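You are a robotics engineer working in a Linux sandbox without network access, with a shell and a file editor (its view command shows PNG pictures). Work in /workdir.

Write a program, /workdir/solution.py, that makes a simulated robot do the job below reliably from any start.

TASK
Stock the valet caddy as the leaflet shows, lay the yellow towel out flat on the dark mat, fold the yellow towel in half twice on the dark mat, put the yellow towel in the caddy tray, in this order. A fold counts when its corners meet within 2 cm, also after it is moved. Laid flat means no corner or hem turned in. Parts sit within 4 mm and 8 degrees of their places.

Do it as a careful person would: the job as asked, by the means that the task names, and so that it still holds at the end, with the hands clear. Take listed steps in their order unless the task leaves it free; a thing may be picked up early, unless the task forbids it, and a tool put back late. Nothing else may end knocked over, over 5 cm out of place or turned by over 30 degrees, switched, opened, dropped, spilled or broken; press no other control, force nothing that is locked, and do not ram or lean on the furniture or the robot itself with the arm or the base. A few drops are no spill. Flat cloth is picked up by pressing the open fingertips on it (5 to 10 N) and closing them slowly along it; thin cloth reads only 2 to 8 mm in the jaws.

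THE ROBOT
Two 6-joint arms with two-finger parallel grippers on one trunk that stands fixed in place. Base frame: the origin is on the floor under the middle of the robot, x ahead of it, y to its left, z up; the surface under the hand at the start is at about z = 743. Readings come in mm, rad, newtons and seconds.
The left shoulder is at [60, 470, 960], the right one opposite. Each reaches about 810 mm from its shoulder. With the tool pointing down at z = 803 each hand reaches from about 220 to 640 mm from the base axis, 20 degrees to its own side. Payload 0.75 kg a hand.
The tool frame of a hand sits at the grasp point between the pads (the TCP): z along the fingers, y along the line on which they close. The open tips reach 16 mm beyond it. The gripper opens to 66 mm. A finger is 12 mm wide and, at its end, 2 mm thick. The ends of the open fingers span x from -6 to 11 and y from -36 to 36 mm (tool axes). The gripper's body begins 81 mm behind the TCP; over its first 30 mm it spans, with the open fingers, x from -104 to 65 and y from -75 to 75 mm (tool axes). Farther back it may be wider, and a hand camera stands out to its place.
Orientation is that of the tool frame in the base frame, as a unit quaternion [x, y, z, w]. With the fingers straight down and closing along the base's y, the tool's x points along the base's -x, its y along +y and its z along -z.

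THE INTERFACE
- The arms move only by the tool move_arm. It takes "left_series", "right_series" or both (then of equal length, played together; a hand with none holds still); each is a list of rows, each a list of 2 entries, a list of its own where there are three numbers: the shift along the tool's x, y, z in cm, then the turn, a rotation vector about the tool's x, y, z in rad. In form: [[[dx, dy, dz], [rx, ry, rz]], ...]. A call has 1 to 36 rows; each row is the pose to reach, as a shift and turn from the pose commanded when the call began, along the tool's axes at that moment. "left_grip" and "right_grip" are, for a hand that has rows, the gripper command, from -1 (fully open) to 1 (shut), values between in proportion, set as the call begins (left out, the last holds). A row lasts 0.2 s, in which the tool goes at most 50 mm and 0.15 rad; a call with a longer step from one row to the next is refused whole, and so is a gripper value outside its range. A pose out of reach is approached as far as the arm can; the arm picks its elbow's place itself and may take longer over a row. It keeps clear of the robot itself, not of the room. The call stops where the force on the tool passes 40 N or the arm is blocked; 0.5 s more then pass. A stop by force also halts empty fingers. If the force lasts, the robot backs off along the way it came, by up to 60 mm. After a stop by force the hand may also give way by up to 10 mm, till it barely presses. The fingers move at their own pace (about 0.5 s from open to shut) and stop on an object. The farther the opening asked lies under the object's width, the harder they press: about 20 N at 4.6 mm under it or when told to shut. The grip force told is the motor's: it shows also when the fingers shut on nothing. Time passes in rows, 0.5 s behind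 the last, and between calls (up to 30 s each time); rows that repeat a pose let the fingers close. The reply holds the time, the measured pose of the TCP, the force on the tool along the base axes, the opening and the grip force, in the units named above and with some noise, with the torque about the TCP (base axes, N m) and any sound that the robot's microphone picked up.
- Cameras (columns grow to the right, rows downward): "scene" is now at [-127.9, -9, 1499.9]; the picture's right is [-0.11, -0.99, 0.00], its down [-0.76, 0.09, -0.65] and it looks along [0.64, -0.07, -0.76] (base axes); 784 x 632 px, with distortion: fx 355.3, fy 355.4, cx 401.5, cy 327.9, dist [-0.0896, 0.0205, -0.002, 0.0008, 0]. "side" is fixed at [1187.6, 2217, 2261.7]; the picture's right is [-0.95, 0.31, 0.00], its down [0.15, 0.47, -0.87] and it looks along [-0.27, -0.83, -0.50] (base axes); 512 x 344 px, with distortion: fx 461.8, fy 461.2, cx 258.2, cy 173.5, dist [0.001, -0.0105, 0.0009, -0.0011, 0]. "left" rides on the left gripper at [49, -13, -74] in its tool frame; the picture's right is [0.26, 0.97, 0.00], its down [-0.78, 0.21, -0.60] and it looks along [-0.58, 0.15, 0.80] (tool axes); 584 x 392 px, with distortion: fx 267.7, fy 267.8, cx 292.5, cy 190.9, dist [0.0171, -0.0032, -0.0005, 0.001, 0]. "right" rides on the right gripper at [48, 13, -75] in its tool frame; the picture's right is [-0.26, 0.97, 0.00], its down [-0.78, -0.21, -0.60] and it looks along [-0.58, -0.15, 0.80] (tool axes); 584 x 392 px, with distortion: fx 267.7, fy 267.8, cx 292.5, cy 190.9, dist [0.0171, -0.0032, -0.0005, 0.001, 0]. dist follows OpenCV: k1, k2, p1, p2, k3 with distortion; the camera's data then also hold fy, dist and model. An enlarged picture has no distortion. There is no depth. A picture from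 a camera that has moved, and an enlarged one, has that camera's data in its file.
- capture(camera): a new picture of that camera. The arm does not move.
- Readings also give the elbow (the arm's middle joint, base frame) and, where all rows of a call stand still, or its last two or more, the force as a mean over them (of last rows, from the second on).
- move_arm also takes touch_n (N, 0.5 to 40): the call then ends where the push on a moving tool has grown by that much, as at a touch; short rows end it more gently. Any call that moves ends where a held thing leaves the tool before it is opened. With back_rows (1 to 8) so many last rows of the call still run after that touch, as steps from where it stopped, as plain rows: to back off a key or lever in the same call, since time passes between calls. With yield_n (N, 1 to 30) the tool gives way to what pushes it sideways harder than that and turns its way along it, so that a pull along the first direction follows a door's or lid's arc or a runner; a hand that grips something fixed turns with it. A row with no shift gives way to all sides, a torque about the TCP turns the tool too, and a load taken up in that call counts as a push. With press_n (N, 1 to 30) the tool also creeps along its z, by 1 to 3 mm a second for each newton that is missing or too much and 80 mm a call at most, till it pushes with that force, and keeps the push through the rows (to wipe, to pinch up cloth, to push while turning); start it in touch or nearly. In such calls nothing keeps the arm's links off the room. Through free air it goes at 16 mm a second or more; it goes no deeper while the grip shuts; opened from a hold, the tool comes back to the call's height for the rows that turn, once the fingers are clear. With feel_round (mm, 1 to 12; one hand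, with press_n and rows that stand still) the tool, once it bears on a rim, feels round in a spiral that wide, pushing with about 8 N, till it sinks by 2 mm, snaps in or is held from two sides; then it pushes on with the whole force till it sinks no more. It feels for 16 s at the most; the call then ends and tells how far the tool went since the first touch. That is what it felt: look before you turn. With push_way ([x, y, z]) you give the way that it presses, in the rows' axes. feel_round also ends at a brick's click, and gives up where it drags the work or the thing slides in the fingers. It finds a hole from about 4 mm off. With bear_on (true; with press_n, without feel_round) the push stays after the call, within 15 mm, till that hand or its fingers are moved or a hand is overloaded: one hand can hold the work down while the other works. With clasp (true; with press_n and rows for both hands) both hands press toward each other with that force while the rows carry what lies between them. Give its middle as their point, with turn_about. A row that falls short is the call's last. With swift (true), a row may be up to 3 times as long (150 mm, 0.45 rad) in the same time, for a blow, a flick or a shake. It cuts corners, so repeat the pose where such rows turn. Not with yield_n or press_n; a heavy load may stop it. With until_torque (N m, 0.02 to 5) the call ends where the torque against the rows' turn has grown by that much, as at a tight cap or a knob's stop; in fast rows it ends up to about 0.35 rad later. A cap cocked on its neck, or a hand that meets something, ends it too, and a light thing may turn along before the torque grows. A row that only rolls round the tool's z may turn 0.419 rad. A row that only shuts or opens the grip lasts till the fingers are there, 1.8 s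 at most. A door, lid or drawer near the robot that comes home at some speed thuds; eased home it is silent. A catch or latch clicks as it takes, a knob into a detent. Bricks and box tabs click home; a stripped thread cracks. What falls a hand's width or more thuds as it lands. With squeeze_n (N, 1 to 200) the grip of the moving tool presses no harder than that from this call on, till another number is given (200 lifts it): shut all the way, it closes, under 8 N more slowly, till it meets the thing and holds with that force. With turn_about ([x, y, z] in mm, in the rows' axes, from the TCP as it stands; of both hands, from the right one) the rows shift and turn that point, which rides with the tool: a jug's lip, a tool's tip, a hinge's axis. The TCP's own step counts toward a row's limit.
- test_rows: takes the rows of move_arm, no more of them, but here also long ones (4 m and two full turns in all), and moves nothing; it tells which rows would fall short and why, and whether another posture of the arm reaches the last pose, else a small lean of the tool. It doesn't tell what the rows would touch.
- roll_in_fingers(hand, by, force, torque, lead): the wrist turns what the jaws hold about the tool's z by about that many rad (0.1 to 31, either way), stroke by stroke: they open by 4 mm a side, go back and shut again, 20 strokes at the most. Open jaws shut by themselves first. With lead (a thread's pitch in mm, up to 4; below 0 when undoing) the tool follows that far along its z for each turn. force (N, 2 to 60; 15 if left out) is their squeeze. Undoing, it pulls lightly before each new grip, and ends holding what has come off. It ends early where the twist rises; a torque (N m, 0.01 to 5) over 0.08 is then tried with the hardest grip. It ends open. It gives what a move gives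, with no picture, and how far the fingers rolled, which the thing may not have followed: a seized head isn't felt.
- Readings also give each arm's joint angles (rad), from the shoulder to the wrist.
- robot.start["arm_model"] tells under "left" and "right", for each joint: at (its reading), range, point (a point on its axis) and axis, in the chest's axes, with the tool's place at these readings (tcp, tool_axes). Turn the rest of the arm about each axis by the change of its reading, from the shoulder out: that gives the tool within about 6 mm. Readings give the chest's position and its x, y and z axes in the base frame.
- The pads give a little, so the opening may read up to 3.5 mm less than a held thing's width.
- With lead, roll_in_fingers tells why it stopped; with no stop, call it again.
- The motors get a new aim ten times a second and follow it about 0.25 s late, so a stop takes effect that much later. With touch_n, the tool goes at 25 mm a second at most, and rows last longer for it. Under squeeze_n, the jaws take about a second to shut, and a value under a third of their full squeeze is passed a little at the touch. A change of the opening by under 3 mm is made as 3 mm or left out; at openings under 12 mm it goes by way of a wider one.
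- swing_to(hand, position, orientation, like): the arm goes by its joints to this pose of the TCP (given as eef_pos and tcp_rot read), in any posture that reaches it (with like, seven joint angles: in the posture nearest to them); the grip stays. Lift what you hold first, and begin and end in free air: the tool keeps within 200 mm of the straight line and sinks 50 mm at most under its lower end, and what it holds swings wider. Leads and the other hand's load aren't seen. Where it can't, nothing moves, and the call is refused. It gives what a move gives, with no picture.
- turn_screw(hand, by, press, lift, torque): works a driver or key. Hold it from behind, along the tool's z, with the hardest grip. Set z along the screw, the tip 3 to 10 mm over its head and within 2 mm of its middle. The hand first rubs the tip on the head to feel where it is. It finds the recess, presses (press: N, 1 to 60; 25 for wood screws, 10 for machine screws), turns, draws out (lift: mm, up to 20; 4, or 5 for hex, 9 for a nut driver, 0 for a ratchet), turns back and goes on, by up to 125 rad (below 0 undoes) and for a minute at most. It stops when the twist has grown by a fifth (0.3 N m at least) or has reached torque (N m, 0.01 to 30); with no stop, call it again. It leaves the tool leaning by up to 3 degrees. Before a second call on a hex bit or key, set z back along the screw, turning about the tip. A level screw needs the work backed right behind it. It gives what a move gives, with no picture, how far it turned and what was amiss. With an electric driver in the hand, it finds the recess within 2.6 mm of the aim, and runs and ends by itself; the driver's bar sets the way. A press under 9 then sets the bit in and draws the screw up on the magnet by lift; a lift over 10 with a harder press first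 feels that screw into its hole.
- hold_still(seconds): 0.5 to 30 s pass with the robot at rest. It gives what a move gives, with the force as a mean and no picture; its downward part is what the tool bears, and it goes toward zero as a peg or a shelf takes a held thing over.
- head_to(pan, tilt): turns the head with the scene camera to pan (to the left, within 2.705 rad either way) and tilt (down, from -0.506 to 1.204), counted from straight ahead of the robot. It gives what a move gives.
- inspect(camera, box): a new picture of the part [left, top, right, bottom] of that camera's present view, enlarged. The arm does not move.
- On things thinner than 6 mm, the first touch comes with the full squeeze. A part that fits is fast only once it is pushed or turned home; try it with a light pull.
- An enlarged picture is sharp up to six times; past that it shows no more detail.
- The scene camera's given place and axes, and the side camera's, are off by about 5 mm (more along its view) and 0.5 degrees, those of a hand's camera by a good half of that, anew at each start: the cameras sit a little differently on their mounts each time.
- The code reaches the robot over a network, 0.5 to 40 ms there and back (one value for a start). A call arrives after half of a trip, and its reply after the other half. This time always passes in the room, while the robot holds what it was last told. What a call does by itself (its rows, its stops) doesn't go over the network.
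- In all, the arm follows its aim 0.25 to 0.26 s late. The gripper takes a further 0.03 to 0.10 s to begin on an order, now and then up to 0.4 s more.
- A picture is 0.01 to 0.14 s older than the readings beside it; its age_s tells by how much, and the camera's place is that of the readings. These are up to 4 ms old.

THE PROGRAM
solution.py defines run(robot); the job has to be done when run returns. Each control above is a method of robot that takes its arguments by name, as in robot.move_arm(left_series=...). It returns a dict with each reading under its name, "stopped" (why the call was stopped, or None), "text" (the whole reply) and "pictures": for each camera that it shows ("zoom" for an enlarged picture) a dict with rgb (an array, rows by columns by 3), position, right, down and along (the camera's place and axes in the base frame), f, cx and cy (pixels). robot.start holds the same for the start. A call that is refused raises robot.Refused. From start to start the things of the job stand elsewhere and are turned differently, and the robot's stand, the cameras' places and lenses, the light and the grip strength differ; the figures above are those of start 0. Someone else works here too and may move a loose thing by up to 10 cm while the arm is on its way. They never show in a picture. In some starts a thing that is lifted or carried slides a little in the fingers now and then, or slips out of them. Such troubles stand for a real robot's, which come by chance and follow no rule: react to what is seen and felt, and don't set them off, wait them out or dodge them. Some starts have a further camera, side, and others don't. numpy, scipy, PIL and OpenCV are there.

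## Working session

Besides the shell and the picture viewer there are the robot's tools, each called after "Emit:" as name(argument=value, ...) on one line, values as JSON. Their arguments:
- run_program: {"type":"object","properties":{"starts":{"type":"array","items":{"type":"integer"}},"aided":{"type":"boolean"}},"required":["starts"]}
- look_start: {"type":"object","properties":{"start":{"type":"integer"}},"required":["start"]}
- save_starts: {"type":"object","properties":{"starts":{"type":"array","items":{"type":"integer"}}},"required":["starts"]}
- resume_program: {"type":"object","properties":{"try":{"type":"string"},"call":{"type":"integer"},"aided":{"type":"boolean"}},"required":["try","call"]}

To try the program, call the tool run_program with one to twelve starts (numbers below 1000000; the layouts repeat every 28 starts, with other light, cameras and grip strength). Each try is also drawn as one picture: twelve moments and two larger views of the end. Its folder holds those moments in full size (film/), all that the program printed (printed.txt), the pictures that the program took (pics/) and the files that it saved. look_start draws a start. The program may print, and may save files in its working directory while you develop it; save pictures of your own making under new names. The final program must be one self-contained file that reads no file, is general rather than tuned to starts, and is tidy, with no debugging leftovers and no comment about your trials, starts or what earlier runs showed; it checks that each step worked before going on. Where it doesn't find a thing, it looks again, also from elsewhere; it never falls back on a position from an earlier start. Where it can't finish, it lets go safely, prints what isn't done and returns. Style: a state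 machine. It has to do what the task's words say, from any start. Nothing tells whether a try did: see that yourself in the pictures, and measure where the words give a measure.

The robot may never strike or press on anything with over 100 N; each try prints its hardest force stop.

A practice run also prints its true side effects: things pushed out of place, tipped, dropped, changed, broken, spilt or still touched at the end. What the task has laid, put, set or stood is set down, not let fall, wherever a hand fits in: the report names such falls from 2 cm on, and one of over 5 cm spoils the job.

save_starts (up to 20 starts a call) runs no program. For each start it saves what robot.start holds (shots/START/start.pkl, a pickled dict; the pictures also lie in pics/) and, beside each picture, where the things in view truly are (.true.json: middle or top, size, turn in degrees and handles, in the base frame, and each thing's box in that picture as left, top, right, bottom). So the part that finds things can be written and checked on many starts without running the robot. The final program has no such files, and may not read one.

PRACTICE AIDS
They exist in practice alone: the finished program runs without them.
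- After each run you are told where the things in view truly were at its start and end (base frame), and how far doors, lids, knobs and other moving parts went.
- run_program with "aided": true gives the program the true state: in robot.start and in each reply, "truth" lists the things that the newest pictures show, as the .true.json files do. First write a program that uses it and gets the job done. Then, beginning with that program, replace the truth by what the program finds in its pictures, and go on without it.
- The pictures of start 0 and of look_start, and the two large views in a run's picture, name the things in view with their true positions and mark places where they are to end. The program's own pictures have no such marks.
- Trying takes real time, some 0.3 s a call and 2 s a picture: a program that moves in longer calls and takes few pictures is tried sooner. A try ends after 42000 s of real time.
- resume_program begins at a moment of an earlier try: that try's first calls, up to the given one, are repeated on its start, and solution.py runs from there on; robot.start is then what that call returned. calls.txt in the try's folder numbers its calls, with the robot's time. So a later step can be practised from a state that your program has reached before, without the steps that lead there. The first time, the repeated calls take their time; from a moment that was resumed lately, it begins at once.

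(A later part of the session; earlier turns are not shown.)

```bash
cd /workdir; cat src/70_cloth.py
```

```text
# ---------------------------------------------------------------- handling the towel

PINCH_OPENING = 44.0
SCOOP_OPENING = 38.0
DRAG_OPENING = 16.0
FLAP = 9.0              # the cloth that a pinch leaves beyond its outer fingertip
HEM_GRASP = 26.0        # so much of a hem is between the fingers that have scooped it up
HEM_INSET = 26.0        # and so far from its corner
END_GRASP = 30.0        # so much of the folded towel
STACK_GRASP = 54.0      # and of the twice folded one
STACK_DROP = 114.0      # which then hangs so far below the fingertips
LAYER = 1.9             # the cloth's thickness
DIPS = {0: -0.12, 1: 0.033, 2: 0.135, 4: 0.12}      # a hand's lean with one fingertip on so many layers
PRESS = 6.0             # newtons
CREEP = 2.0             # a hand lands this much farther from its shoulder than it came down
TRAIL = 9.0             # a pressing hand ends a slide this far short
STILL = np.zeros(2)
AHEAD, LEFTWARD = np.eye(2)


def pinch_place(arm, middle, way, level, yaw, tilt=0.0, stroke=STILL, dip=0.0):
    """The place, with a yaw near the one given, at which the fingertips close along about a way
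    on a point, and from which they can make a stroke. The hand leans along its heading by the
    tilt, or more, and along the way by the dip. None if out of reach."""
    azimuth = arm.azimuth(middle)
    yaws = azimuth + wrap(bearing(way) + np.array([0.5, -0.5]) * math.pi - azimuth)
    leans = sorted(np.arange(tilt or -0.35, 0.76, 0.05), key=abs)
    for square in sorted(yaws, key=lambda other: abs(other - yaw)):
        outward = np.sign(math.cos(square - azimuth))
        for askew, lean in itertools.product((0.0, 0.15, -0.15, 0.3, -0.3, 0.45, -0.45, 0.6, -0.6), leans):
            ahead = heading(square + askew)
            place = Place(np.zeros(3), square + askew, outward * lean * ahead + dip * (way @ across(ahead)) * across(ahead))
            place = standing_on(place, at(middle, level))
            ends = [place, place.shifted(at(stroke, 0.0))]
            if (all(clearance(end, PINCH_OPENING, arm.obstacles) > 7 for end in ends)
                    and arm.reaches(*ends, place.shifted(at(6 * heading(azimuth), 25.0)))):
                return place
    return None


def standing_on(place, point):
    """A place shifted so that the fingertips stand on a point with their lower corners."""
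    return place.with_tip(point + 8 * abs(place.axes[2, 0]) * UP)


def land(rig, arm):
    """Presses the fingertips down until they sink no more."""
    for _ in range(4):
        before = arm.place.tip[2]
        rig.press({arm: STILL}, PRESS, rows=6)
        trace('  pressed', arm.place.tip, arm.force)  # dev
        if arm.force[2] > 5 and (arm.place.tip[2] > before - 0.7 or arm.place.tip[2] < CLOTH_Z + 1):
            return


def hover(rig, places, opening, height=55.0):
    """Brings the hands over their places, unless they are there."""
    if not all(places.values()):
        raise Trouble("the towel is out of reach")
    if all(length(arm.place.tip[:2] - place.tip[:2]) < 25 and abs(arm.place.yaw - place.yaw) < 0.3 for arm, place in places.items()):
        return
    for arm in list(places) * (len(places) - 1):
        rig.rest(arm)
    rig.go({arm: [arm.within_reach(stop) for stop in (arm.place.at_height(max(arm.place.point[2], HOVER_Z)),
                                                      place.at_height(HOVER_Z), place.shifted(height * UP))]
            for arm, place in places.items()}, opening=opening, pause=1)


def press_down(rig, arm, place, opening):
    """Brings the fingertips down on a place until they press there."""
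    hover(rig, {arm: place}, opening)
    place = place.shifted(at(-CREEP * heading(arm.azimuth(place.tip)), 0.0))
    rig.go({arm: place.shifted(32 * UP)}, speed=60, opening=opening, pause=2)
    for height in (20, 10, 3):
        if arm.place.tip[2] > place.tip[2] + height + 3:
            rig.move({arm: arm.place.with_tip(place.tip + height * UP)}, speed=40, pause=2)
        trace('  down', arm.place.tip - place.tip, (arm.place.lean - place.lean) * 1000)  # dev
    land(rig, arm)


def close_on(rig, arm, sweep=STILL):
    """Closes the pressing fingertips along the cloth and eases off."""
    rig.press({arm: sweep}, PRESS, rows=7, opening=0.0, squeeze_n=16)
    trace('  pinched', arm.place.tip, arm.width)  # dev
    rig.go({arm: arm.place.shifted(10 * UP)}, speed=50)
    jaws(rig, arm)  # dev


def has_cloth(arm):
    return 0.9 < arm.width < 20


def pinch(rig, arm, place, slide=STILL):
    """Pinches up the top layer of cloth, which it may first slide off those under it; tells
    whether it was caught."""
    press_down(rig, arm, place, PINCH_OPENING)
    if slide.any():
        rig.press({arm: slide + TRAIL * unit(slide)}, PRESS, rows=10)
    close_on(rig, arm)
    return has_cloth(arm)


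def pinch_together(rig, places, opening):
    """Pinches the cloth up with both hands at once."""
    hover(rig, places, opening)
    for arm, place in places.items():
        press_down(rig, arm, place, opening)
    rig.press(dict.fromkeys(places, STILL), PRESS + 2, rows=4)
    trace('ERR landed', *[a.place.tip - p.tip for a, p in places.items()])  # dev
    rig.press(dict.fromkeys(places, STILL), PRESS + 2, rows=9, opening=0.0, squeeze_n=20)
    trace('ERR shut', *[a.place.tip - p.tip for a, p in places.items()], [a.width for a in places])  # dev
    if not all(map(has_cloth, places)):
        rig.press(dict.fromkeys(places, STILL), PRESS, rows=5, opening=opening)
        lift_off(rig, places)
        raise Trouble("the fingers did not catch the towel")


def scoop_place(arm, held, inward, level, layers, yaw, tilt=0.0, grasp=HEM_GRASP, more_dip=0.0):
    """The place at which one fingertip stands on some layers of cloth and the other beside them."""
    middle = held - (grasp + SCOOP_OPENING - HEM_GRASP) / 2 * inward
    return pinch_place(arm, middle, inward, level + layers * LAYER / 2, yaw, tilt, held - middle,
                       dip=DIPS[layers] + more_dip)


def scoop(rig, arm, place, inward, grasp=HEM_GRASP):
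    """Holds the cloth down with one fingertip while the other sweeps its edge up against it;
    returns the point that was held down."""
    press_down(rig, arm, place, grasp + SCOOP_OPENING - HEM_GRASP)
    way = unit(arm.place.axes[:2, 1] * (arm.place.axes[:2, 1] @ inward))
    held = arm.place.tip[:2] + arm.width / 2 * way
    more = 4.0
    if grasp == STACK_GRASP:    # by steps, lest the fingertip on top should shift the layers
        rig.press({arm: more * way}, PRESS, rows=3)
        for opening in np.arange(arm.width - 10, 14, -10):
            rig.press({arm: (5 + more) * way}, PRESS, rows=3, opening=opening)
            more = np.clip(0.7 * ((held - arm.place.tip[:2]) @ way - arm.width / 2), -3, 3)
    close_on(rig, arm, (arm.width / 2 + more) * way)
    trace('  scooped', held, arm.place.tip[:2] - held, arm.width)  # dev
    return held


def lift_off(rig, arms):
    rig.move({arm: arm.within_reach(arm.place.shifted(60 * UP)) for arm in arms}, speed=70)


def drag_place(arm, point, yaw, stroke=STILL, spare=6.0):
    """The most upright place, with a yaw near the one given, at which the fingertips press on a
    point and can make a stroke with some reach to spare; None if there is none."""
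    leans = sorted(plan_grid([-0.6, -0.6], [0.65, 0.65], 0.1).reshape(-1, 2), key=length)
    farther = at(spare * heading(arm.azimuth(point)), 0.0)
    for lean, askew in itertools.product(leans, (0.0, 0.25, -0.25)):
        place = standing_on(Place(point, yaw + askew, lean), point)
        if all(arm.reaches(end, end.shifted(farther)) and clearance(end, DRAG_OPENING, arm.obstacles) > 14
               for end in (place, place.shifted(at(stroke, 0.0)))):
            return place
    return None


class Drag:
    """Fingertips that press on the top layer of cloth and draw it along."""

    def __init__(self, rig, arm, place, opening=DRAG_OPENING):
        press_down(rig, arm, place, opening)
        self.rig, self.arm, self.command = rig, arm, arm.place.tip[:2]

    def __enter__(self):
        return self

    def __exit__(self, *_):
        """Takes the strain off first, so that the hand does not jump as it leaves the cloth."""
        self._steer(self.spot + 0.3 * (self.command - self.spot))
        lift_off(self.rig, [self.arm])

    @property
    def spot(self):
        return self.arm.place.tip[:2]

    def _steer(self, command):
        shift, self.command = command - self.command, command
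        self.rig.press({self.arm: shift}, PRESS, rows=4 + int(length(shift) / 12))

    def to(self, goal, tries=2):
        if clearance(self.arm.place.shifted(at(goal - self.spot, 0.0)), self.arm.width, self.arm.obstacles) < 1:
            raise Trouble(f"the {self.arm.name} hand has no room")
        way = unit(goal - self.spot)
        self._steer(goal + max(0.7 * TRAIL, 0.9 * (self.command - self.spot) @ way) * way)
        for _ in range(tries - 1):
            if length(goal - self.spot) > 2.5:
                self._steer(self.command + goal - self.spot)
        trace('  drag', goal - self.spot, 'lead', self.command - self.spot, self.arm.force)  # dev

    def edges(self, ways):
        """How far the towel reaches from the fingertips along some ways."""
        view = self.rig.look(self.arm)
        keep('pressing', view, tip=self.spot, outwards=ways)  # dev
        points = Outline([view], self.spot, 140).edge_points() - self.spot
        offsets = [(points @ way, np.abs(points @ across(way))) for way in ways]
        edges = [out[(aside < 18) & (out > aside.clip(5))] for out, aside in offsets]
        if min(map(len, edges)) < 5:
            raise Trouble("the towel's edges are not to be seen")
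        return np.array([np.median(edge) for edge in edges])


def over_corner(arm, corner, outwards, level):
    """The place at which to press near a corner with the camera above it."""
    inward, azimuth = -unit(outwards.sum(0)), arm.azimuth(corner)
    roll = np.clip(wrap(bearing(inward) - 0.26 * arm.side - azimuth), -2.6, 2.6)
    return drag_place(arm, at(corner + 60 * inward, level), azimuth + roll, spare=32.0)


def match_edges(rig, arm, place, ways, overhang):
    """Draws the top layer over those under it till it stands out by an overhang along some ways.
    Only the outermost edge shows, so the layer is drawn in till the outline stays, which tells where
    the others end, and out till the outline comes along, which tells where it ends itself. Where
    it is to stand out, it is never drawn in. Returns the slack that it has gained."""
    for _ in range(3):
        spots, reaches = np.zeros((2, 0, len(ways)))
        with Drag(rig, arm, place) as drag:
            start = drag.spot
            while len(spots) < 8 and reaches.min(initial=SIDE) > 27:      # else the fingertips begin anew further in
                spots, reaches = np.vstack([spots, ways @ (drag.spot - start)]), np.vstack([reaches, drag.edges(ways)])
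                trace('SWEEP', spots[-1], 'reach', reaches[-1], 'edge', (spots + reaches)[-1] - reaches[0], sweep_truth(ways))  # dev
                top_seen, under_seen = np.ptp(spots + reaches, axis=0) > 3, (np.ptp(reaches, axis=0) > 3) | (overhang > 0)
                matched = (spots + reaches).min(0) - reaches.min(0) + overhang
                if top_seen.all() and under_seen.all():
                    drag.to(start + matched @ ways, tries=3)
                    trace('SWEEP end', ways @ (drag.spot - start), matched, sweep_truth(ways))  # dev
                    return spots.max(0) - matched
                if spots.min() < -30:
                    raise Trouble("a corner of the towel is turned in")
                drag.to(start + np.select([~under_seen, ~top_seen], [spots.min(0) - 7, spots.max(0) + 5], matched) @ ways)
    raise Trouble("the towel's corners lie too far apart")


def pat_edge(rig, arm, spot, stroke, level):
    """Sets the shut fingertips down beside the folded towel and pushes in the layers that stand out."""
    with Drag(rig, arm, pinch_place(arm, spot, unit(stroke), level, arm.azimuth(spot), stroke=stroke), 0.0) as drag:
        drag.to(spot + stroke, tries=3)
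        towel('patting')  # dev


def stroke_out(rig, arm, corner, outward, level):
    """Strokes a corner flat: one fingertip holds the cloth down while the other slides out over it."""
    stroke = (FULL_OPENING / 2 + TRAIL) * outward
    place = pinch_place(arm, corner - FULL_OPENING * outward, outward, level, arm.azimuth(corner), stroke=stroke, dip=0.04)
    press_down(rig, arm, place, 0.0)
    trace('smoothing', place.lean)  # dev
    for opening in np.linspace(0, FULL_OPENING, 6)[1:]:
        rig.press({arm: stroke / 5}, PRESS, rows=3, opening=opening)
        trace('  smooth', arm.place.tip - at(corner, 0.0), arm.width, arm.force)  # dev
    lift_off(rig, [arm])


def pull_apart(rig, places, strokes):
    """Presses both hands' fingertips on the cloth and slides each in turn by its stroke."""
    hover(rig, places, 0.0)
    with Drag(rig, rig.left, places[rig.left], 0.0) as left, Drag(rig, rig.right, places[rig.right], 0.0) as right:
        for drag in (left, right):
            drag.to(drag.spot + strokes[drag.arm])


def lead(rig, tracks, yaws=None, tilts=None, leans=None, speed=130.0, pause=1):
    """Takes the fingertips that hold the towel through points, turning the hands evenly to
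    their last yaws, tilts and leans, and leaning them further only where their reach asks it."""
    tracks = {arm: np.vstack([arm.place.tip, points]) for arm, points in tracks.items()}
    legs = np.max([length(np.diff(points, axis=0)) for points in tracks.values()], 0) + 1e-3
    marks = np.r_[0, np.cumsum(legs)]
    stops = np.concatenate([np.linspace(a, b, math.ceil((b - a) / (0.2 * speed)) + 1)[1:]
                            for a, b in zip(marks, marks[1:])])
    paths = {arm: [] for arm in tracks}
    for arm, points in tracks.items():
        start, tilt, lean = arm.place, (tilts or {}).get(arm, 0.0), (leans or {}).get(arm, STILL)
        turn, extra = (yaws or {}).get(arm, start.yaw) - start.yaw, start.lean - tilt * heading(start.yaw)
        for share in stops / marks[-1]:
            tip = np.array([np.interp(share * marks[-1], marks, column) for column in points.T])
            yaw = start.yaw + share * turn
            place = Place(tip, yaw, tilt * heading(yaw) + (1 - share) * extra + share * lean).with_tip(tip)
            paths[arm].append(arm.within_reach(place).with_tip(tip))
        if min(clearance(place, arm.width, arm.obstacles) for place in paths[arm]) < -3:
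            raise Trouble(f"the {arm.name} hand has no room")
    rig.go(paths, speed=1.5 * speed, pause=pause)
    if any(arm.width < 0.5 for arm in tracks):
        raise Trouble("the towel slipped out of the fingers")


def unpinch(rig, outwards):
    """Lands the pinches, which hang low over the bench, backward so that their flaps trail
    outward; then opens the pressing fingers, which draws the pinched loops flat again."""
    paths = {}
    for arm, way in outwards.items():
        here = arm.place
        spot = here.tip[:2] - 12 * way
        place = pinch_place(arm, spot, across(heading(here.yaw)), CLOTH_Z + 6, here.yaw, stroke=40 * way)
        paths[arm] = place if place and abs(place.yaw - here.yaw) < 1 else here.with_tip(at(spot, CLOTH_Z + 6))
    rig.go(paths, speed=50, pause=1)
    for arm in outwards:
        land(rig, arm)
    for opening, slide in ((0.0, 18), (16.0, 9), (32.0, 9), (PINCH_OPENING + 6, 9)):
        rig.press({arm: slide * way for arm, way in outwards.items()}, PRESS, rows=4, opening=opening)
        trace('  unpinch', *[arm.place.tip for arm in outwards])  # dev
    lift_off(rig, outwards)


def let_lie(rig, outwards, opening=SCOOP_OPENING):
    """Opens the hands and draws each up and outward off the towel."""
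    rig.stay(list(outwards), 3, opening=opening)
    rig.go({arm: arm.within_reach(arm.place.shifted(at(20 * way, 45.0))) for arm, way in outwards.items()}, speed=60)


def unroll(rig, ends, way):
    """Lets go of a hem that is laid last, and brushes its curl out along the way."""
    stroke = at((HEM_GRASP + 9) * way, 0.0)
    places = {arm: arm.within_reach(arm.place.with_tip(end + stroke)) for arm, end in ends.items()}
    for share in (0.0, 0.0, 0.3, 0.65, 1.0):
        if share == 0.3:
            rig.stay(list(ends), 3, opening=18.0)
        rig.go({arm: places[arm].with_tip(end + share * stroke) for arm, end in ends.items()}, speed=35, pause=1)
    lift_off(rig, ends)


def span(rig):
    return float(length(rig.left.place.tip - rig.right.place.tip))


def between_hands(rig):
    return (rig.left.place.tip[:2] + rig.right.place.tip[:2]) / 2


def abreast(rig, middles, width, way=LEFTWARD):
    """Tracks for both hands, a width apart about the middles, the left one along the way."""
    return {arm: np.asarray(middles) + arm.side * width / 2 * at(way, 0.0) for arm in rig.arms}


def hoist(rig, inward, goal, turn, tilts=None):
    """Lifts a hem that both hands hold till the towel hangs free, and turns it on the way to
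    a point; returns how far apart the hands are."""
    width, way = span(rig) - 1, bearing(rig.left.place.tip - rig.right.place.tip)
    lifted = at(between_hands(rig) + 50 * inward, goal[2])
    lead(rig, abreast(rig, [lifted], width, heading(way)), tilts=tilts, speed=110)
    shares = np.linspace(0, 1, 7)[1:]
    lead(rig, abreast(rig, lifted + shares[:, None] * (goal - lifted), width, heading(way + shares * turn)),
         {arm: arm.place.yaw + turn for arm in rig.arms}, tilts, speed=100, pause=3)
    return width


def tauten(rig, most):
    """Draws the right hand away from the left till the towel between them is just taut."""
    left, right = rig.arms
    way, pulls = unit(right.place.tip - left.place.tip), []
    while span(rig) < most:
        rig.go({right: right.within_reach(right.place.shifted(8 * way))}, speed=40, pause=1)
        pulls.append((left.force - right.force) @ way / 2)
        trace('  stretch', span(rig), pulls[-1])  # dev
        if pulls[-1] > min(pulls) + 3.0:
            break
    return span(rig) - 6


def laying(end, way, drop, slide, last_height):
    """The track along a way on which cloth that hangs by the drop below the fingertips is drawn
    out flat, while its low edge trails by the slide."""
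    curve = [(0.0, 0.0, 1.0), (0.0, 0.35, 1.0), (0.2, 0.7, 0.85), (0.5, 0.85, 0.68), (0.8, 0.9, 0.41),
             (0.94, 0.95, 0.21), (1.0, 1.0, 0.0)]
    track = np.array([at(end - ((1 - a) * drop + (1 - b) * slide) * way, MAT_Z + max(c * drop, last_height))
                      for a, b, c in curve])
    track[0, 2] += 35
    track[:, 0] = track[:, 0].clip(DECK_X + 62, min(640, 745 + end[1]))
    return track


def skimming(end, way, drop):
    """The like for cloth that hangs double: it lands at a shallow slope, so that both hems trail."""
    curve = [(-30, drop + 25), (-30, drop + 8), (65, drop - 28), (0.8 * drop, 0.45 * drop), (drop, 12.0)]
    return np.array([at(end + (run - drop) * way, MAT_Z + height) for run, height in curve])


def over_rim(end, way):
    """The track along a way on which the folded towel is drawn into the tray. It comes in low, so that
    the tray's wall brushes its corners back."""
    curve = [(-56, STACK_DROP - 14), (25, STACK_DROP - 22), (48, 68), (68, 48), (80, 22), (98, 5), (128, -7)]
    return np.array([at(end + (run - curve[-1][0]) * way, RIM_Z + height) for run, height in curve])
```

```bash
cd /workdir; cat src/60_towel.py src/95_run.py; sed -n 250,262p src/90_towel_job.py
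```

```text
# ---------------------------------------------------------------- seeing the towel

SIDE = 314.0
FRINGE = 3.0        # the towel's outline shows this far beyond its hems
WHOLE, HALF = SIDE + 2 * FRINGE, SIDE / 2 + 2 * FRINGE
CLOTH_Z = MAT_Z + 1.5
FAR_LEFT, NEAR_LEFT, NEAR_RIGHT, FAR_RIGHT = range(4)
NEAR_HEM, FAR_HEM = (NEAR_LEFT, NEAR_RIGHT), (FAR_LEFT, FAR_RIGHT)
LEFT_HEM, RIGHT_HEM = (FAR_LEFT, NEAR_LEFT), (NEAR_RIGHT, FAR_RIGHT)


@dataclass
class Corner:
    """A point of the towel's outline, the ways of its two edges, and how little it looks like
    a single square corner lying flat."""
    point: np.ndarray
    ways: np.ndarray
    flaw: float

    @property
    def inward(self):
        return unit(self.ways.sum(0))


def fit_line(points):
    """A point on the line through some points, and its way from the first to the last."""
    middle = points.mean(0)
    way = np.linalg.svd(points - middle, full_matrices=False)[2][0]
    return middle, way * np.sign(way @ (points[-1] - points[0]))


def crossing(first, second):
    (a, u), (b, v) = first, second
    return a + u * ((b - a) @ across(v)) / (u @ across(v) + 1e-9)


class Outline:
    """The towel from above, pieced together from views, on a grid of 1 mm around a point."""

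    def __init__(self, views, around, reach=420):
        self.views = views
        self.low = np.round(around[:2]) - reach
        grid = at(plan_grid(self.low, self.low + 2 * reach, 1.0), CLOTH_Z)
        total, weights = np.zeros(grid.shape[:2] + (2,)), np.zeros(grid.shape[:2])
        for view in views:
            rays = grid - view.origin
            steep = -unit(rays)[..., 2]
            weight = view.sees(grid) * (steep > 0.6) * (400 * steep / length(rays)) ** 6
            layers = np.dstack([likeness(view.rgb, "yellow"), view.rgb[..., 0] / towel_red(view)])
            total += weight[..., None] * view.sample(layers, grid)
            weights += weight
        yellow, self.shade = np.moveaxis(total / (weights[..., None] + 1e-9), -1, 0)
        self.seen = weights > 0
        labels, count = ndimage.label(grown(shrunk(blurred(yellow, 1.0) > 0.5, 2), 4))
        sizes = np.bincount(labels.ravel(), minlength=2)[1:]
        self.mask = ndimage.binary_fill_holes((labels == sizes.argmax() + 1) & (blurred(yellow, 1.0) > 0.5))
        self.area = float(self.mask.sum())
        self.border = np.zeros((0, 2))
        if self.area > 10 * reach:
            contours = cv2.findContours(self.mask.astype(np.uint8), cv2.RETR_EXTERNAL, cv2.CHAIN_APPROX_NONE)[0]
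            points = ndimage.gaussian_filter1d(max(contours, key=len)[:, 0, ::-1].astype(float), 1.5, axis=0, mode="wrap")
            run = np.r_[0, np.cumsum(length(np.diff(points, axis=0)))]
            self.border = self.low + np.stack([np.interp(np.arange(run[-1]), run, c) for c in points.T], -1)

    def value(self, image, points):
        return pick(image, (np.asarray(points)[..., :2] - self.low)[..., ::-1])

    @property
    def middle(self):
        return self.low + np.argwhere(self.mask).mean(0)

    def box(self):
        """The least rectangle around the outline: its frame, turned least, and its size."""
        middle, size, degrees = cv2.minAreaRect(self.border.astype(np.float32))
        quarters = round(degrees / 90)
        return Frame(np.array(middle), math.radians(degrees - 90 * quarters)), np.roll(size, quarters)

    def quad(self):
        """Where the lines of its four edges meet: far left, near left, near right, far right."""
        frame, size = self.box()
        local, lines = frame.local(self.border) / (size / 2), []
        for axis, sign in ((0, 1), (1, 1), (0, -1), (1, -1)):
            edge = (sign * local[:, axis] > 0.6) & (np.abs(local[:, 1 - axis]) < 0.6)
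            if edge.sum() < 20:
                raise Trouble("the towel has no four edges")
            lines.append(fit_line(self.border[edge][np.argsort(local[edge, 1 - axis])]))
        return np.array([crossing(lines[i], lines[(i + 1) % 4]) for i in range(4)])

    def sides(self):
        """The lengths of its left, near, right and far edge."""
        corners = self.quad()
        return length(np.roll(corners, -1, 0) - corners)

    def raggedness(self, numbers=(0, 1, 2, 3), within=math.inf):
        """How far the outline and the lines of its four edges part at the most, within some
        distance of some of its corners."""
        corners = self.quad()
        ideal = np.linspace(corners, np.roll(corners, 1, 0), 160).reshape(-1, 2)
        gaps = length(ideal[:, None] - self.border)
        near = length(np.vstack([ideal, self.border])[:, None] - corners[list(numbers)]).min(1) < within
        return float(np.r_[gaps.min(1), gaps.min(0)][near].max())

    def flaw(self, first, second):
        """How far the edge between two of its corners is from a whole, straight hem."""
        quad = self.quad()
        return self.raggedness((first, second), SIDE / 2) + abs(length(quad[second] - quad[first]) - WHOLE) / 2

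    def hem(self, first, second):
        """Two of its corners, measured each by itself, and the way from the edge between them inward."""
        quad = self.quad()
        along = unit(quad[second] - quad[first])
        inward = across(along) * np.sign((quad.mean(0) - quad[first]) @ across(along))
        corners = [self.corner_near(quad[first], [inward, along]), self.corner_near(quad[second], [inward, -along])]
        if any(corner is None for corner in corners):
            raise Trouble("a corner of the towel is not to be seen")
        return corners, inward

    def corner(self, number):
        """One of its four corners, and the ways out of it across the edge after and before it."""
        quad = self.quad()
        outward = unit(sum(unit(quad[number] - quad[number - step]) for step in (1, 3)))
        return quad[number], heading(bearing(outward) + np.array([0.25, -0.25]) * math.pi)

    def outermost(self, outward, along):
        """The end along one way of the edge that stands out the farthest along another."""
        return self.border[(self.border @ (2.5 * outward + along)).argmax()]

    def ends(self, hem):
        """Spots on the very edge of the cloth near both ends of a hem, and the way out across it."""
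        first, second = heading(self.box()[0].yaw + (0.25 + 0.5 * np.array(hem)) * math.pi)
        outward, along = unit(first + second), unit(first - second)
        return np.array([self.border[(self.border @ (outward + 0.7 * way)).argmax()] - 5 * outward - 11 * way
                         for way in (along, -along)]), outward

    def slack(self, hem):
        """How much too short a hem is, and how hollow."""
        ends = self.ends(hem)[0]
        depths = [cv2.pointPolygonTest(self.border.astype(np.float32), tuple(point), True) for point in np.linspace(*ends, 20)]
        return np.array([SIDE - 22 - length(ends[1] - ends[0]), 5 - min(depths)]).clip(0)

    def measures(self, sides, under, over, ragged):
        """Whether it is four-sided, with its sides so little under and over some lengths."""
        try:
            excess = self.sides() - sides
        except Trouble:
            return False
        trace('measures', self.quad().mean(0), self.box()[0].yaw, excess, 'rag', self.raggedness(), 'area', self.area / SIDE ** 2)  # dev
        return excess.min() > -under and excess.max() < over and self.raggedness() < ragged

    def cut_off(self):
        """The points of the border beyond which nothing was seen."""
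        return self.border[self.value(grown(~self.seen, 6), self.border) > 0.5]

    def edge_points(self):
        """The points of the border at which the towel was seen to end."""
        return self.border[self.value(grown(~self.seen, 4), self.border) < 0.5]

    def corner_near(self, guess, ways):
        """The corner near a guess from which two edges run along these ways; None if it is not seen."""
        ways = np.array(ways)
        local = (self.edge_points() - guess) @ ways.T
        local = local[length(local) < 100]
        if len(local) < 30:
            return None
        offsets = local - local[local.sum(1).argmin()]
        edges = [(along > 8) & (along < 45) & (out < along) for out, along in (offsets.T, offsets.T[::-1])]
        if min(edge.sum() for edge in edges) < 6:
            return None
        return guess + [np.median(local[edge, axis]) for axis, edge in enumerate(edges)] @ ways

    def corners(self):
        """The outline's points, the most like a flat corner first."""
        border = self.border
        before, after = (unit(np.roll(border, k, 0) - border) for k in (22, -22))
        sharp = (before * after).sum(1) - 2 * (self.value(self.mask, border + 8 * unit(before + after)) < 0.5)
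        peaks = np.nonzero((sharp == ndimage.maximum_filter1d(sharp, 41, mode="wrap")) & (sharp > -0.7))[0]
        creases = length(np.dstack(np.gradient(blurred(self.shade, 1.5)))) * shrunk(self.mask, 6)
        found = []
        for peak in peaks:
            lines = [fit_line(border[(peak + sign * np.arange(5, 40)) % len(border)]) for sign in (1, -1)]
            ways = np.array([way for _, way in lines])
            point = crossing(*lines)
            blunt = length(point - border[peak])
            if blunt > 25:
                point = border[peak]
            sector = point + np.linspace(0, 45, 23)[:, None, None] * unit(np.linspace(*ways, 15))
            crease = np.percentile(self.value(creases, sector), 95)
            unseen = self.value(grown(~self.seen, 6), sector).max()
            parts = [abs(ways[0] @ ways[1]) / 0.25, max(blunt - 2.5, 0) / 3, crease / 0.012, 9 * unseen]
            found.append(Corner(point, ways, float(length(parts))))
            found[-1].parts = parts  # dev
        return sorted(found, key=lambda corner: corner.flaw)

    def seam(self):
        """How dark the darkest line across its middle is, such as a layer makes that lies turned back."""
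        shade = blurred(self.shade, 1.0)
        lines = 1 - shade / ndimage.grey_closing(shade, 21).clip(0.1)
        return float(np.percentile(self.value(lines, plan_grid(self.middle - 35, self.middle + 35, 1.0)), 96))

    def is_flat(self):
        """Whether the whole towel shows, with no corner or hem turned in."""
        return self.measures(WHOLE, 18, 10, 12.5) and self.area > 1.007 * SIDE ** 2


def towel_red(view):
    """The red of the towel where it is well lit."""
    reds = view.rgb[..., 0][likeness(view.rgb, "yellow") > 0.5]
    return float(np.percentile(reds, 70)) if len(reds) > 50 else 200.0


def glance(rig, arm, target):
    """The towel's outline near a point, as one hand sees it from two sides."""
    views = []
    places = arm.viewpoints(at(target, CLOTH_Z), 330, HOVER_Z + 20)
    for place in [place for place in places if hands_apart(place, rig.other(arm).place) > 40][:2]:
        rig.travel(arm, place, height=HOVER_Z + 40, opening=FULL_OPENING, pause=2)
        views.append(rig.look(arm))
    keep('scan', views, around=target)  # dev
    outline = Outline(views, target)
    if len(outline.border) == 0:
        raise Trouble("the towel is not where it was laid")
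    return outline


def scan(rig, arms, around, distance=430.0):
    """Looks down on the towel near a point till its whole outline has been seen."""
    views, target, used = [], np.array(around[:2], float), Counter()
    for _ in range(6):
        arm = min(arms, key=lambda arm: length(target - arm.shoulder[:2]))
        places = arm.viewpoints(at(target, CLOTH_Z), distance, HOVER_Z + 40)
        if not places:
            break
        if rig.other(arm) in arms:
            rig.rest(rig.other(arm))
        key = tuple(np.round(target / 80))
        rig.travel(arm, places[used[key] % len(places)], height=HOVER_Z + 40, opening=FULL_OPENING, pause=2)
        used[key] += 1
        views.append(rig.look(arm))
        outline = Outline(views, around)
        gaps = outline.cut_off()
        if len(gaps) == 0:
            keep('scan', views, around=around)  # dev
            return outline
        farthest = gaps[length(gaps - outline.middle).argmax()]
        target = gaps[length(gaps - farthest) < 120].mean(0)
    keep('scan', views, around=around)  # dev
    raise Trouble("the towel is not to be seen whole")




PATIENCE = 5000.0       # seconds after which the towel is not begun anew
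MOST_FAILURES = 6       # of any one state of the stocking
TASKS = {State.CHECK_STOCK: "stock the caddy", State.TURN_BACK: "lay the towel out flat",
         State.MATCH_AGAIN: "fold it twice", State.CHECK_TRAY: "put it in the tray"}       # by their last states
SETBACKS = (Trouble, ValueError, IndexError, cv2.error)     # the others come of a picture that makes no sense


def after_setback(job, state):
    """The state with which to go on once one has failed; None if it is time to give up."""
    job.failures[state] += 1
    if state >= State.FIND_TOWEL:
        return State.FIND_TOWEL if job.failures[state] < 4 * MOST_FAILURES else None
    if job.failures[state] >= MOST_FAILURES:
        return None
    return State.FIND_CADDY if state >= State.HAND_OVER else state


def run(robot):
    job, state = Job(robot), State.CALIBRATE
    while state is not State.DONE:
        watch(job, state)  # dev
        try:
            following = getattr(job, state.name.lower())()
        except SETBACKS as setback:
            print(f"{state.name}: {setback}")
            blame(setback)  # dev
            job.recover()
            following = after_setback(job, state)
        if following is None or (following is State.DRAW_OUT and job.rig.time > PATIENCE):
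            print("Not done:", "; ".join(task for last, task in TASKS.items() if last >= state))
            break
        state = following
    job.stand_clear()
    def turn_back(self):
        """Turns the towel over onto the mat by the lip, which bends the crease out of it."""
        middle, self.lip = self.on_mat_near(EASY_REACH + [12, 0]), False
        room = middle[0] - SIDE / 2 - DECK_X
        self.turn_over(FAR_HEM, [-8.0, HEM_GRASP], middle, 0.3 if room > 110 else 0.05)
        let_lie(self.rig, dict.fromkeys(self.rig.arms, -AHEAD), 20.0)
        return State.FIND_TOWEL

    def fold_once(self):
        """Pinches the towel up along its middle, so that its halves fall together, and lays it
        down with its ends near and far and its open side to the right."""
        rig, corners = self.rig, self.towel.quad()
        near_end = max(DECK_X + 105, self.mat.origin[0] - MAT_HALF[0] + 25)
```

```bash
cd /workdir; cat src/00_head.py src/20_arm.py; cat dev/dry2.py
```

```text
"""Stocks the valet caddy, then spreads, folds and stows the yellow towel."""
import copy
import itertools
import math
import re
from collections import Counter
from contextlib import suppress
from dataclasses import dataclass, field, replace
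from enum import IntEnum, auto

import cv2
import numpy as np
from scipy import ndimage
from scipy.optimize import least_squares, linear_sum_assignment
from scipy.spatial.transform import Rotation

# Lengths are in mm and angles in rad, in the robot's base frame unless noted.
UP = np.array([0.0, 0.0, 1.0])
MAT_Z = 743.0
BENCH_Z = 740.0
MAT_HALF = np.array([200.0, 210.0])
WORK_AREA = np.array([[-235.0, -480.0], [200.0, 548.0]])    # the bench, from the mat's middle
DECK_X, DECK_Z = 170.0, 835.0       # front edge and top of the robot's own deck
TIP = 16.0                          # the fingertips reach this far beyond the TCP
FULL_OPENING = 66.0
TRAVEL_Z = 1010.0                   # a held bottle clears the standing ones


class Trouble(Exception):
    """A step did not work out; the state machine decides what to do about it."""


# ---------------------------------------------------------------- the arms

class Arm:
    """One arm's kinematics, with its calibrated joint offsets and its joints' friction."""

    JOINTS = [0, 1, 3, 4, 5, 6]
    LAG_RISING = np.array([3.0, 10.0, 8.0, 3.0, 2.0, 4.0]) / 1000
    LAG_FALLING = np.array([-3.0, -25.0, -6.0, -3.0, -9.0, -4.0]) / 1000
    LOWEST = np.array([-2.0, -1.2, 0.55, -1.5, 0.2, -2.9])
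    HIGHEST = np.array([2.0, 1.05, 2.7, 1.5, 2.1, 2.9])

    def __init__(self, name, start):
        model, chest = start["arm_model"][name], np.array(start["chest position"])
        self.name = name
        self.side = 1.0 if name == "left" else -1.0
        self.home = np.array(model["at"])[self.JOINTS]
        self.home_axes = unit(np.array(model["axis"])[self.JOINTS])
        self.home_points = np.array(model["point"])[self.JOINTS] + chest
        self.home_tcp = np.array(model["tcp"]) + chest
        self.home_tool = Rotation.from_matrix(np.array(model["tool_axes"]).T).as_matrix()
        self.shoulder = self.home_points[1]
        self.offsets = np.zeros(6)      # true joint angles less the readings
        self.mount = np.zeros(6)        # the camera's shift and turn on its mount
        self.lag = np.zeros(6)          # commanded joint angles less the readings
        self.gains = np.ones(3)         # the camera's white balance
        self.load = None                # the part that the fingers hold
        self.obstacles = []             # the parts that stand by while it handles the towel
        self.read(start)
        self.eye_point = self.eye(View(start["pictures"][name]))[0]

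    def read(self, reply):
        rough = np.array(reply[self.name + "_joint angles"])[self.JOINTS]
        self.told_point = np.array(reply[self.name + "_eef_pos"])
        self.told_axes = Rotation.from_quat(reply[self.name + "_tcp_rot"]).as_matrix()
        self.joints = self.refine(self.told_point, self.told_axes, rough)[0]
        self.width = reply[self.name + "_width"]
        self.force = np.array(reply[self.name + "_contact_force"])

    def forward(self, joints):
        """The TCP, the tool's axes and the Jacobian at these joint angles."""
        turn, shift = np.eye(3), np.zeros(3)
        axes, points = [], []
        for axis, point, angle in zip(self.home_axes, self.home_points, joints - self.home):
            axes.append(turn @ axis)
            points.append(turn @ point + shift)
            turn = turn @ turned(axis * angle)
            shift = points[-1] - turn @ point
        tcp = turn @ self.home_tcp + shift
        jacobian = np.hstack([np.cross(axes, tcp - np.array(points)), axes]).T
        return tcp, turn @ self.home_tool, jacobian

    def refine(self, point, axes, joints):
        for _ in range(20):
            tcp, tool, jacobian = self.forward(joints)
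            error = np.r_[point - tcp, turn_of(axes @ tool.T)]
            if length(error[:3]) < 0.05 and length(error[3:]) < 2e-4:
                return joints, True
            step = np.linalg.lstsq(jacobian, error, rcond=None)[0]
            joints = joints + step * min(1.0, 0.5 / np.abs(step).max())
        return joints, False

    def azimuth(self, point):
        return bearing(point[:2] - self.shoulder[:2])

    def solve(self, place, slack=0.0):
        """The joint readings that truly put the tool at a place; None if it is out of reach."""
        axes = place.axes
        wrist = place.point - length(self.home_tcp - self.home_points[4]) * axes[:, 2]
        if length(wrist - self.shoulder) > length(np.diff(self.home_points[[1, 2, 4]], axis=0)).sum():
            return None
        azimuth = self.azimuth(wrist)
        seed = np.array([-self.side * azimuth, 0.3, 1.3, 0.0, 1.2, self.side * (place.yaw - azimuth)])
        joints, found = self.refine(place.point, axes, seed)
        joints = joints - self.offsets
        within = np.all(joints > self.LOWEST - slack) and np.all(joints < self.HIGHEST + slack)
        return joints if found and within else None

    def reaches(self, *places):
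        return all(self.solve(place) is not None for place in places)

    @property
    def place(self):
        """Where the tool truly is."""
        tcp, axes, _ = self.forward(self.joints + self.offsets)
        lean = unit(axes[:2, 2]) * math.acos(np.clip(-axes[2, 2], -1, 1))
        upright = turned([-lean[1], lean[0], 0.0]) @ axes
        near = self.side * (self.joints[5] + self.joints[3] - self.joints[0])
        return Place(tcp, near + wrap(bearing(-upright[:, 0]) - near), lean)

    def lag_after(self, lag, step):
        """The friction's lag once the joints have been asked to turn by a step."""
        share = np.clip(np.abs(step) / 0.003, 0, 1)
        falling = self.LAG_FALLING.copy()
        falling[1] *= length(self.told_point[:2] - self.shoulder[:2]) / 330
        return lag + share * (np.where(step > 0, self.LAG_RISING, falling) - lag)

    def camera(self, joints, eye, offsets, mount):
        """The true origin and axes of the hand camera; eye is its told place on the tool."""
        tcp, axes, _ = self.forward(joints + offsets)
        return tcp + axes @ (eye[0] + mount[:3]), axes @ turned(mount[3:]) @ eye[1]

    def eye(self, view):
        return self.told_axes.T @ (view.origin - self.told_point), self.told_axes.T @ view.axes

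    def finger_outlines(self):
        """For each finger, points in the tool's axes whose hull encloses it."""
        half = self.width / 2
        shape = np.array([[x, y, z] for z, xs, ys in FINGER_SECTIONS for x in xs for y in ys])
        return [(shape + [0, half, 0]) * [1, side, 1] for side in (1, -1)]

    def leaning(self, point, yaw=None, most=0.7, spare=12.0):
        """The most upright place, leaning away from the shoulder, that reaches a point."""
        way = unit(point[:2] - self.shoulder[:2])
        for angle in np.arange(0.0, most + 0.01, 0.05):
            place = Place(np.array(point, float), bearing(way) if yaw is None else yaw, way * angle)
            if self.reaches(place.shifted(at(way * spare, spare))):
                return place
        raise Trouble(f"the {self.name} hand does not reach {np.round(point)}")

    def aimed(self, target, distance, yaw, lean):
        """The place from which the camera sees a target just beyond the open fingertips."""
        axes = Place(target, yaw, lean).axes
        return Place(target - axes @ (self.eye_point + distance * SIGHT_LINE), yaw, lean)

    def viewpoints(self, target, distance, lowest):
        """Places from which to look down on a target, the best first and each from another side."""
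        azimuth, found = self.azimuth(target), []
        for roll in (0.0, 0.8, -0.8, 1.6, -1.6, 2.4, -2.4):
            for outward in np.arange(0.0, 0.9, 0.1):
                lean = outward * heading(azimuth) - 0.3 * heading(azimuth + roll)
                place = self.aimed(target, distance, azimuth + roll, lean)
                if place.point[2] > lowest and self.reaches(place, self.aimed(target, distance, azimuth + roll, 0.9 * lean)):
                    found.append((outward + 0.05 * abs(place.yaw - self.place.yaw), place))
                    break
        return [place for _, place in sorted(found, key=lambda pair: pair[0])]

    def within_reach(self, place):
        """A place in free air, leaning further out or in if that is needed to reach it."""
        way = unit(place.point[:2] - self.shoulder[:2])
        for angle in sorted(0.05 * np.arange(-10, 29), key=lambda angle: abs(angle - 0.01)):
            leant = replace(place, lean=place.lean + way * angle)
            if self.reaches(leant, leant.shifted(at(way * 8, 0.0))):
                return leant
        raise Trouble(f"the {self.name} hand does not reach {np.round(place.point)}")


FELL_SHORT = "a hand fell short"
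SIGHT_LINE = np.array([-0.32, 0.0, 0.947])      # in the tool's axes
# A finger's cross sections in the tool's axes: z, its extent in x, and in y beyond the pad.
FINGER_SECTIONS = [(17.0, (-5.0, 7.0), (0.0, 3.0)),
                   (-14.0, (-8.0, 15.0), (0.0, 14.0)),
                   (-36.0, (-11.0, 17.0), (0.0, 38.0)),
                   (-70.0, (-16.0, 15.0), (0.0, 36.0))]
# The gripper's body as boxes in the tool's axes: its rail, its motor, its stalk and the camera.
BODY = np.array([[[-25.0, -75.0, -111.0], [42.0, 75.0, -81.0]],
                 [[-28.0, -40.0, -170.0], [28.0, 40.0, -111.0]],
                 [[-104.0, -25.0, -150.0], [-28.0, 25.0, -95.0]],
                 [[35.0, -25.0, -90.0], [65.0, 25.0, -62.0]]])
BODY_POINTS = np.array([point for box in BODY for point in itertools.product(*np.linspace(*box, 6).T)])


def hands_apart(first, second):
    """The gap between the bodies of two hands at their places."""
    points = np.vstack([a.local(b.world(BODY_POINTS)) for a, b in ((first, second), (second, first))])[:, None]
    return float(length(np.maximum(BODY[:, 0] - points, points - BODY[:, 1]).clip(0)).min())


class Rig:
    """The robot's controls in terms of true places."""

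    def __init__(self, robot):
        self.robot, self.time = robot, robot.start["time"]
        self.left, self.right = self.arms = [Arm(name, robot.start) for name in ("left", "right")]

    def other(self, arm):
        return self.right if arm is self.left else self.left

    def _read(self, reply):
        self.time = reply["time"]
        for arm in self.arms:
            arm.read(reply)
        return reply

    def wait(self, seconds):
        self._read(self.robot.hold_still(seconds=seconds))

    @staticmethod
    def _steps(paths, speed):
        """The paths cut into rows, with the same number of rows for each arm."""
        steps = {arm: [] for arm in paths}
        starts = {arm: arm.place for arm in paths}
        for goals in zip(*paths.values()):
            goals = dict(zip(paths, goals))
            count = max(max(length(goal.point - starts[arm].point),
                            330 * length(turn_of(goal.axes @ starts[arm].axes.T)),
                            330 * abs(goal.yaw - starts[arm].yaw))
                        for arm, goal in goals.items()) / (0.2 * speed)
            count = max(1, math.ceil(count))
            for arm, goal in goals.items():
                steps[arm] += [starts[arm].toward(goal, (i + 1) / count) for i in range(count)]
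            starts = goals
        return steps

    def _keep_apart(self, ways):
        now = {arm: arm.place for arm in self.arms}
        least = min(5.0, hands_apart(*now.values()) - 2)
        for places in zip(*ways.values()):
            if hands_apart(*{**now, **dict(zip(ways, places))}.values()) < least:
                raise Trouble("the hands would meet")

    def move(self, paths, speed=200.0, opening=None, pause=0, **options):
        """Takes each arm through its places (mm a second); returns why it stopped, or None."""
        paths = {arm: path if isinstance(path, list) else [path] for arm, path in paths.items()}
        plans, ways = {}, self._steps(paths, speed)
        self._keep_apart(ways)
        for arm, steps in ways.items():
            plans[arm] = [arm.solve(step, slack=0.1) for step in steps + steps[-1:] * pause]
            if any(joints is None for joints in plans[arm]):
                raise Trouble(f"a way is out of the {arm.name} hand's reach")
        first, count = 0, len(next(iter(plans.values())))
        while first < count:
            call = dict(options)
            lags = {}
            for arm, plan in plans.items():
                call[arm.name + "_series"], lags[arm] = self._rows(arm, plan[first:first + 36])
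            stopped = self._call(call, plans, opening)
            for arm, lag in lags.items():
                arm.lag = lag * (0.0 if stopped else 1.0)
            brushed = re.search(r"row (\d+).*left the tool", stopped or "")
            if stopped and (not brushed or any(arm.load for arm in plans)):
                return stopped
            first += max(1, int(brushed[1]) - 1) if brushed else 36     # cloth that slides off is no hindrance
        short = any(length(arm.place.point - path[-1].point) > 25 for arm, path in paths.items())
        return FELL_SHORT if short else None

    @staticmethod
    def _rows(arm, plan):
        """Rows that lead the joints by their friction's lag, and the lag at their end."""
        origin, axes, _ = arm.forward(arm.joints + arm.lag)
        rows, lag, last = [], arm.lag, arm.joints
        shift, turn = np.zeros(3), np.eye(3)
        for joints in plan:
            lag, last = arm.lag_after(lag, joints - last), joints
            tcp, tool, _ = arm.forward(joints + lag)
            step, swing = axes.T @ (tcp - origin) - shift, turn_of(turn.T @ axes.T @ tool)
            share = 1 / max(1.0, length(step) / 49, length(swing) / 0.147)
            shift, turn = shift + share * step, turn @ turned(share * swing)
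            rows.append([(shift / 10).tolist(), turn_of(turn).tolist()])
        return rows, lag

    def _call(self, call, arms, opening):
        if opening is not None:
            for arm in arms:
                call[arm.name + "_grip"] = float(np.clip(1 - 2 * opening / FULL_OPENING, -1, 1))
        try:
            return self._read(self.robot.move_arm(**call))["stopped"]
        except self.robot.Refused as refusal:
            raise Trouble(f"a move was refused: {refusal}") from None

    def allows(self, arm, place):
        """Whether the robot lets a hand go straight to a place, which may be near its own deck."""
        origin, axes, _ = arm.forward(arm.joints + arm.lag)
        joints = arm.solve(place, slack=0.1)
        if joints is None:
            return False
        tcp, tool, _ = arm.forward(joints)
        row = [(axes.T @ (tcp - origin) / 10).tolist(), turn_of(axes.T @ tool).tolist()]
        return "fall short" not in self.robot.test_rows(**{arm.name + "_series": [row]})["text"]

    def stay(self, arms, rows=1, opening=None, **options):
        """Rows that stand still, to work the fingers or to press."""
        call = {arm.name + "_series": [[[0, 0, 0], [0, 0, 0]]] * rows for arm in arms}
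        return self._call({**call, **options}, arms, opening)

    def press(self, shifts, force, rows, opening=None, **options):
        """Presses hands down while each slides by its shift in all but the last two rows."""
        call, shares = {"press_n": force}, np.minimum(np.arange(1, rows + 1) / (rows - 2), 1.0)
        for arm, shift in shifts.items():
            step = at(shift, 0.0) @ arm.told_axes
            call[arm.name + "_series"] = [[(share * step / 10).tolist(), [0, 0, 0]] for share in shares]
        call["push_way"] = unit(sum(-UP @ arm.told_axes for arm in shifts)).tolist()
        return self._call({**call, **options}, list(shifts), opening)

    def go(self, paths, **options):
        """A move that has to reach its end."""
        stopped = self.move(paths, **options)
        if stopped == FELL_SHORT:       # as after pressing, which leaves the command deep under the hand
            stopped = self.move({arm: path[-1] if isinstance(path, list) else path for arm, path in paths.items()}, **options)
        if stopped:
            raise Trouble(f"a move ended early: {stopped}")

    def settle(self, arm, goal, spot=np.zeros(3), within=1.0, tries=3):
        """Corrects sideways until a spot that rides with the tool stands where the goal has it."""
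        for _ in range(tries):
            here = arm.place
            miss = (goal.world(spot) - here.world(spot))[:2]
            trace('  settle', miss, here.point[2] - goal.point[2], length(here.lean - goal.lean) * 1000)  # dev
            if length(miss) < within:
                return
            self.go({arm: here.shifted(at(0.8 * miss, -0.7))}, pause=3)

    def travel(self, arm, goal, height=TRAVEL_Z, **options):
        """Goes up, over and down to a place."""
        here = arm.place
        path = [goal]
        if goal.point[2] < height - 5:
            path.insert(0, arm.within_reach(goal.at_height(height)))
        if here.point[2] < height - 15:
            path.insert(0, arm.within_reach(here.at_height(height)))
        self.go({arm: path}, **options)

    def step_clear(self, arm):
        """Takes a hand a step away from the other, in the best way that is free."""
        there = self.other(arm).place
        steps = [arm.place.shifted(at(90 * way, 25.0)) for way in heading(arm.side * np.linspace(0, math.pi, 7))]
        for step in sorted(steps, key=lambda step: -hands_apart(step, there)):
            with suppress(Trouble):
                if clearance(arm.within_reach(step), arm.width, arm.obstacles) > 5:
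                    return self.go({arm: arm.within_reach(step)})

    def rest(self, arm):
        """Draws a hand back to its own side, out of the other's way."""
        goal = Place(at(arm.shoulder[:2] + [270.0, 0.0], TRAVEL_Z + 40), 0.0)
        if hands_apart(arm.place.at_height(self.other(arm).place.point[2]), self.other(arm).place) < 60:
            self.step_clear(arm)
        if length(arm.place.point - goal.point) > 60:
            self.travel(arm, goal)

    def _true_view(self, arm, picture):
        view = View(picture)
        view.rgb = cv2.transform(view.rgb, np.diag(arm.gains))
        view.joints, view.eye = arm.joints, arm.eye(view)
        view.origin, view.axes = arm.camera(arm.joints, view.eye, arm.offsets, arm.mount)
        return view.behind([arm.place.world(outline) for outline in arm.finger_outlines()])

    def look(self, arm):
        return self._true_view(arm, self.robot.capture(camera=arm.name)["pictures"][arm.name])

    def enlarge(self, arm, view, points, margin=0.0):
        """An enlarged picture of the part of a present view that holds the points."""
        pixels = view.project(points).reshape(-1, 2)
        low = np.clip(pixels.min(0) - margin, 0, view.size - 12)
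        high = np.clip(pixels.max(0) + margin, low + 10, view.size - 1)
        reply = self.robot.inspect(camera=arm.name, box=[int(v) for v in (*low, *high)])
        return self._true_view(arm, reply["pictures"]["zoom"])


"""dry2.py [-v] [-f] layouts.. : kinematic dry run of the towel states (-f: from the flat towel on)"""
from mock import *
import lib,traceback
g=vars(lib); nop=lambda *a,**k:None
class Dev: pass
g.update(Dev=Dev,sweep_truth=nop,towel=lambda *a:np.zeros((4,3)),scene=nop,jaws=nop,snap=nop,closeup=nop,fold_dist=lambda *a:np.zeros(6),refresh_truth=nop,trace=lambda *a:print(*a) if '-v' in sys.argv else print('q',a[1],round(a[2]),end=' ') if a[0]=='LAID' else print('H%d%d'%a[1],end=' ') if a[0]=='HEM' else print('s',end='') if a[0]=='smoothing' else print('B',end=' ') if a[0]=='VARIANT slack' else None,has_cloth=lambda *a:True)
def rect(c,w,h,a=0.): return Frame(np.array(c,float),a).world(np.array([[1,1],[-1,1],[-1,-1],[1,-1]])*[w/2,h/2])
_mc=lib.match_edges
def mc(rig,arm,place,ways,*a,**k):
    base=rig.polys[0]; look=rig.look; first=[]
    def lk(arm):
        first.append(arm.place.tip[:2]); rig.polys=[base,base+first[-1]-first[0]+np.array([11,-7])[:len(ways)]@ways]; return look(arm)
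    rig.look=lk
    try: return _mc(rig,arm,place,ways,*a,**k)
    finally: rig.look=look; rig.polys=[base]
g['match_edges']=mc; g['VARIANT']=lambda j:1; g['LAX']=False
def dry(n):
    off=np.array(eval(os.environ.get('OFF','0,0')),float)
    job=make(n); rig=job.rig; L,R=rig.arms; job.locate_caddy=lambda *a:rig.rest(R)
    te=job.take_end
    def take():
        o=te(); q=job.towel.quad(); rig.polys=[rect([max(428,job.mat.origin[0]-42)+25-80,q[:,1].mean()],160,163)]
        return o
    job.take_end=take
    st=State.FIND_TOWEL; c=job.mat.world([110,370]); rig.polys=[c+np.array([[-160,0],[-60,-100],[80,-70],[80,70],[-60,100]])]; seq=[]; leans={}
    spot=job.on_mat_near(EASY_REACH); spot2=spot.clip([0,-25],[413,25])
    if '-f' in sys.argv: rig.polys=[rect(spot2+off,320,320)]; job.left_at=spot2; job.towel=1; job.spreads=2
    try:
        while st is not State.DONE and len(seq)<60:
            rig.state=st.name; rig.taut=314-2*26+4; rig.maxlean=0
            if st is State.DOUBLE: h=L.place.tip[:2]; rig.polys=[h+np.array([[0,0],[-90,-290],[0,-390],[90,-290]])]; rig.taut=330
            if st is State.TAKE_SECOND: h=L.place.tip[:2]; rig.polys=[h+np.array([[0,0],[-195,-195],[0,-390]])]
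            if st is State.OPEN_OUT: rig.polys=[rect(spot+off,298,298)]
            if st is State.SPREAD: rig.polys=[rect(spot2+off-[5,0],297,320)]
            if st is State.TURN_BACK: rig.polys=[rect(spot+off,320,320)]
            if st is State.MATCH_ONCE: rig.polys=[rect(job.left_at+[5,-11]+off/2,320,163)]
            if st is State.CHECK_TRAY: rig.polys=[rect(job.caddy.world(TRAY_MIDDLE),150,150,job.caddy.yaw)]
            seq.append(st.name); was=st; st=getattr(job,st.name.lower())()

            if was.name in('FOLD_ONCE','FOLD_AGAIN'): leans[was.name[5]]=round(float(rig.maxlean),2)
        print(n,LAYOUTS[n][0],'ok',len(seq),spot,leans)
    except Exception as e:
        tb=traceback.extract_tb(sys.exc_info()[2]); print(n,LAYOUTS[n][0],seq[-1],repr(e)[:150],[(f.name,f.lineno) for f in tb[1:5]])
    for k,v in rig.worst.items():
        if v[0]<{'floor':10,'hands':5,'deck':5,'parts':12}[k[0]]: print('    ',k,v)
    sys.stdout.flush(); return job
if __name__=='__main__':
    for n in [int(a) for a in sys.argv[1:] if a.isdigit()]: dry(n)
```

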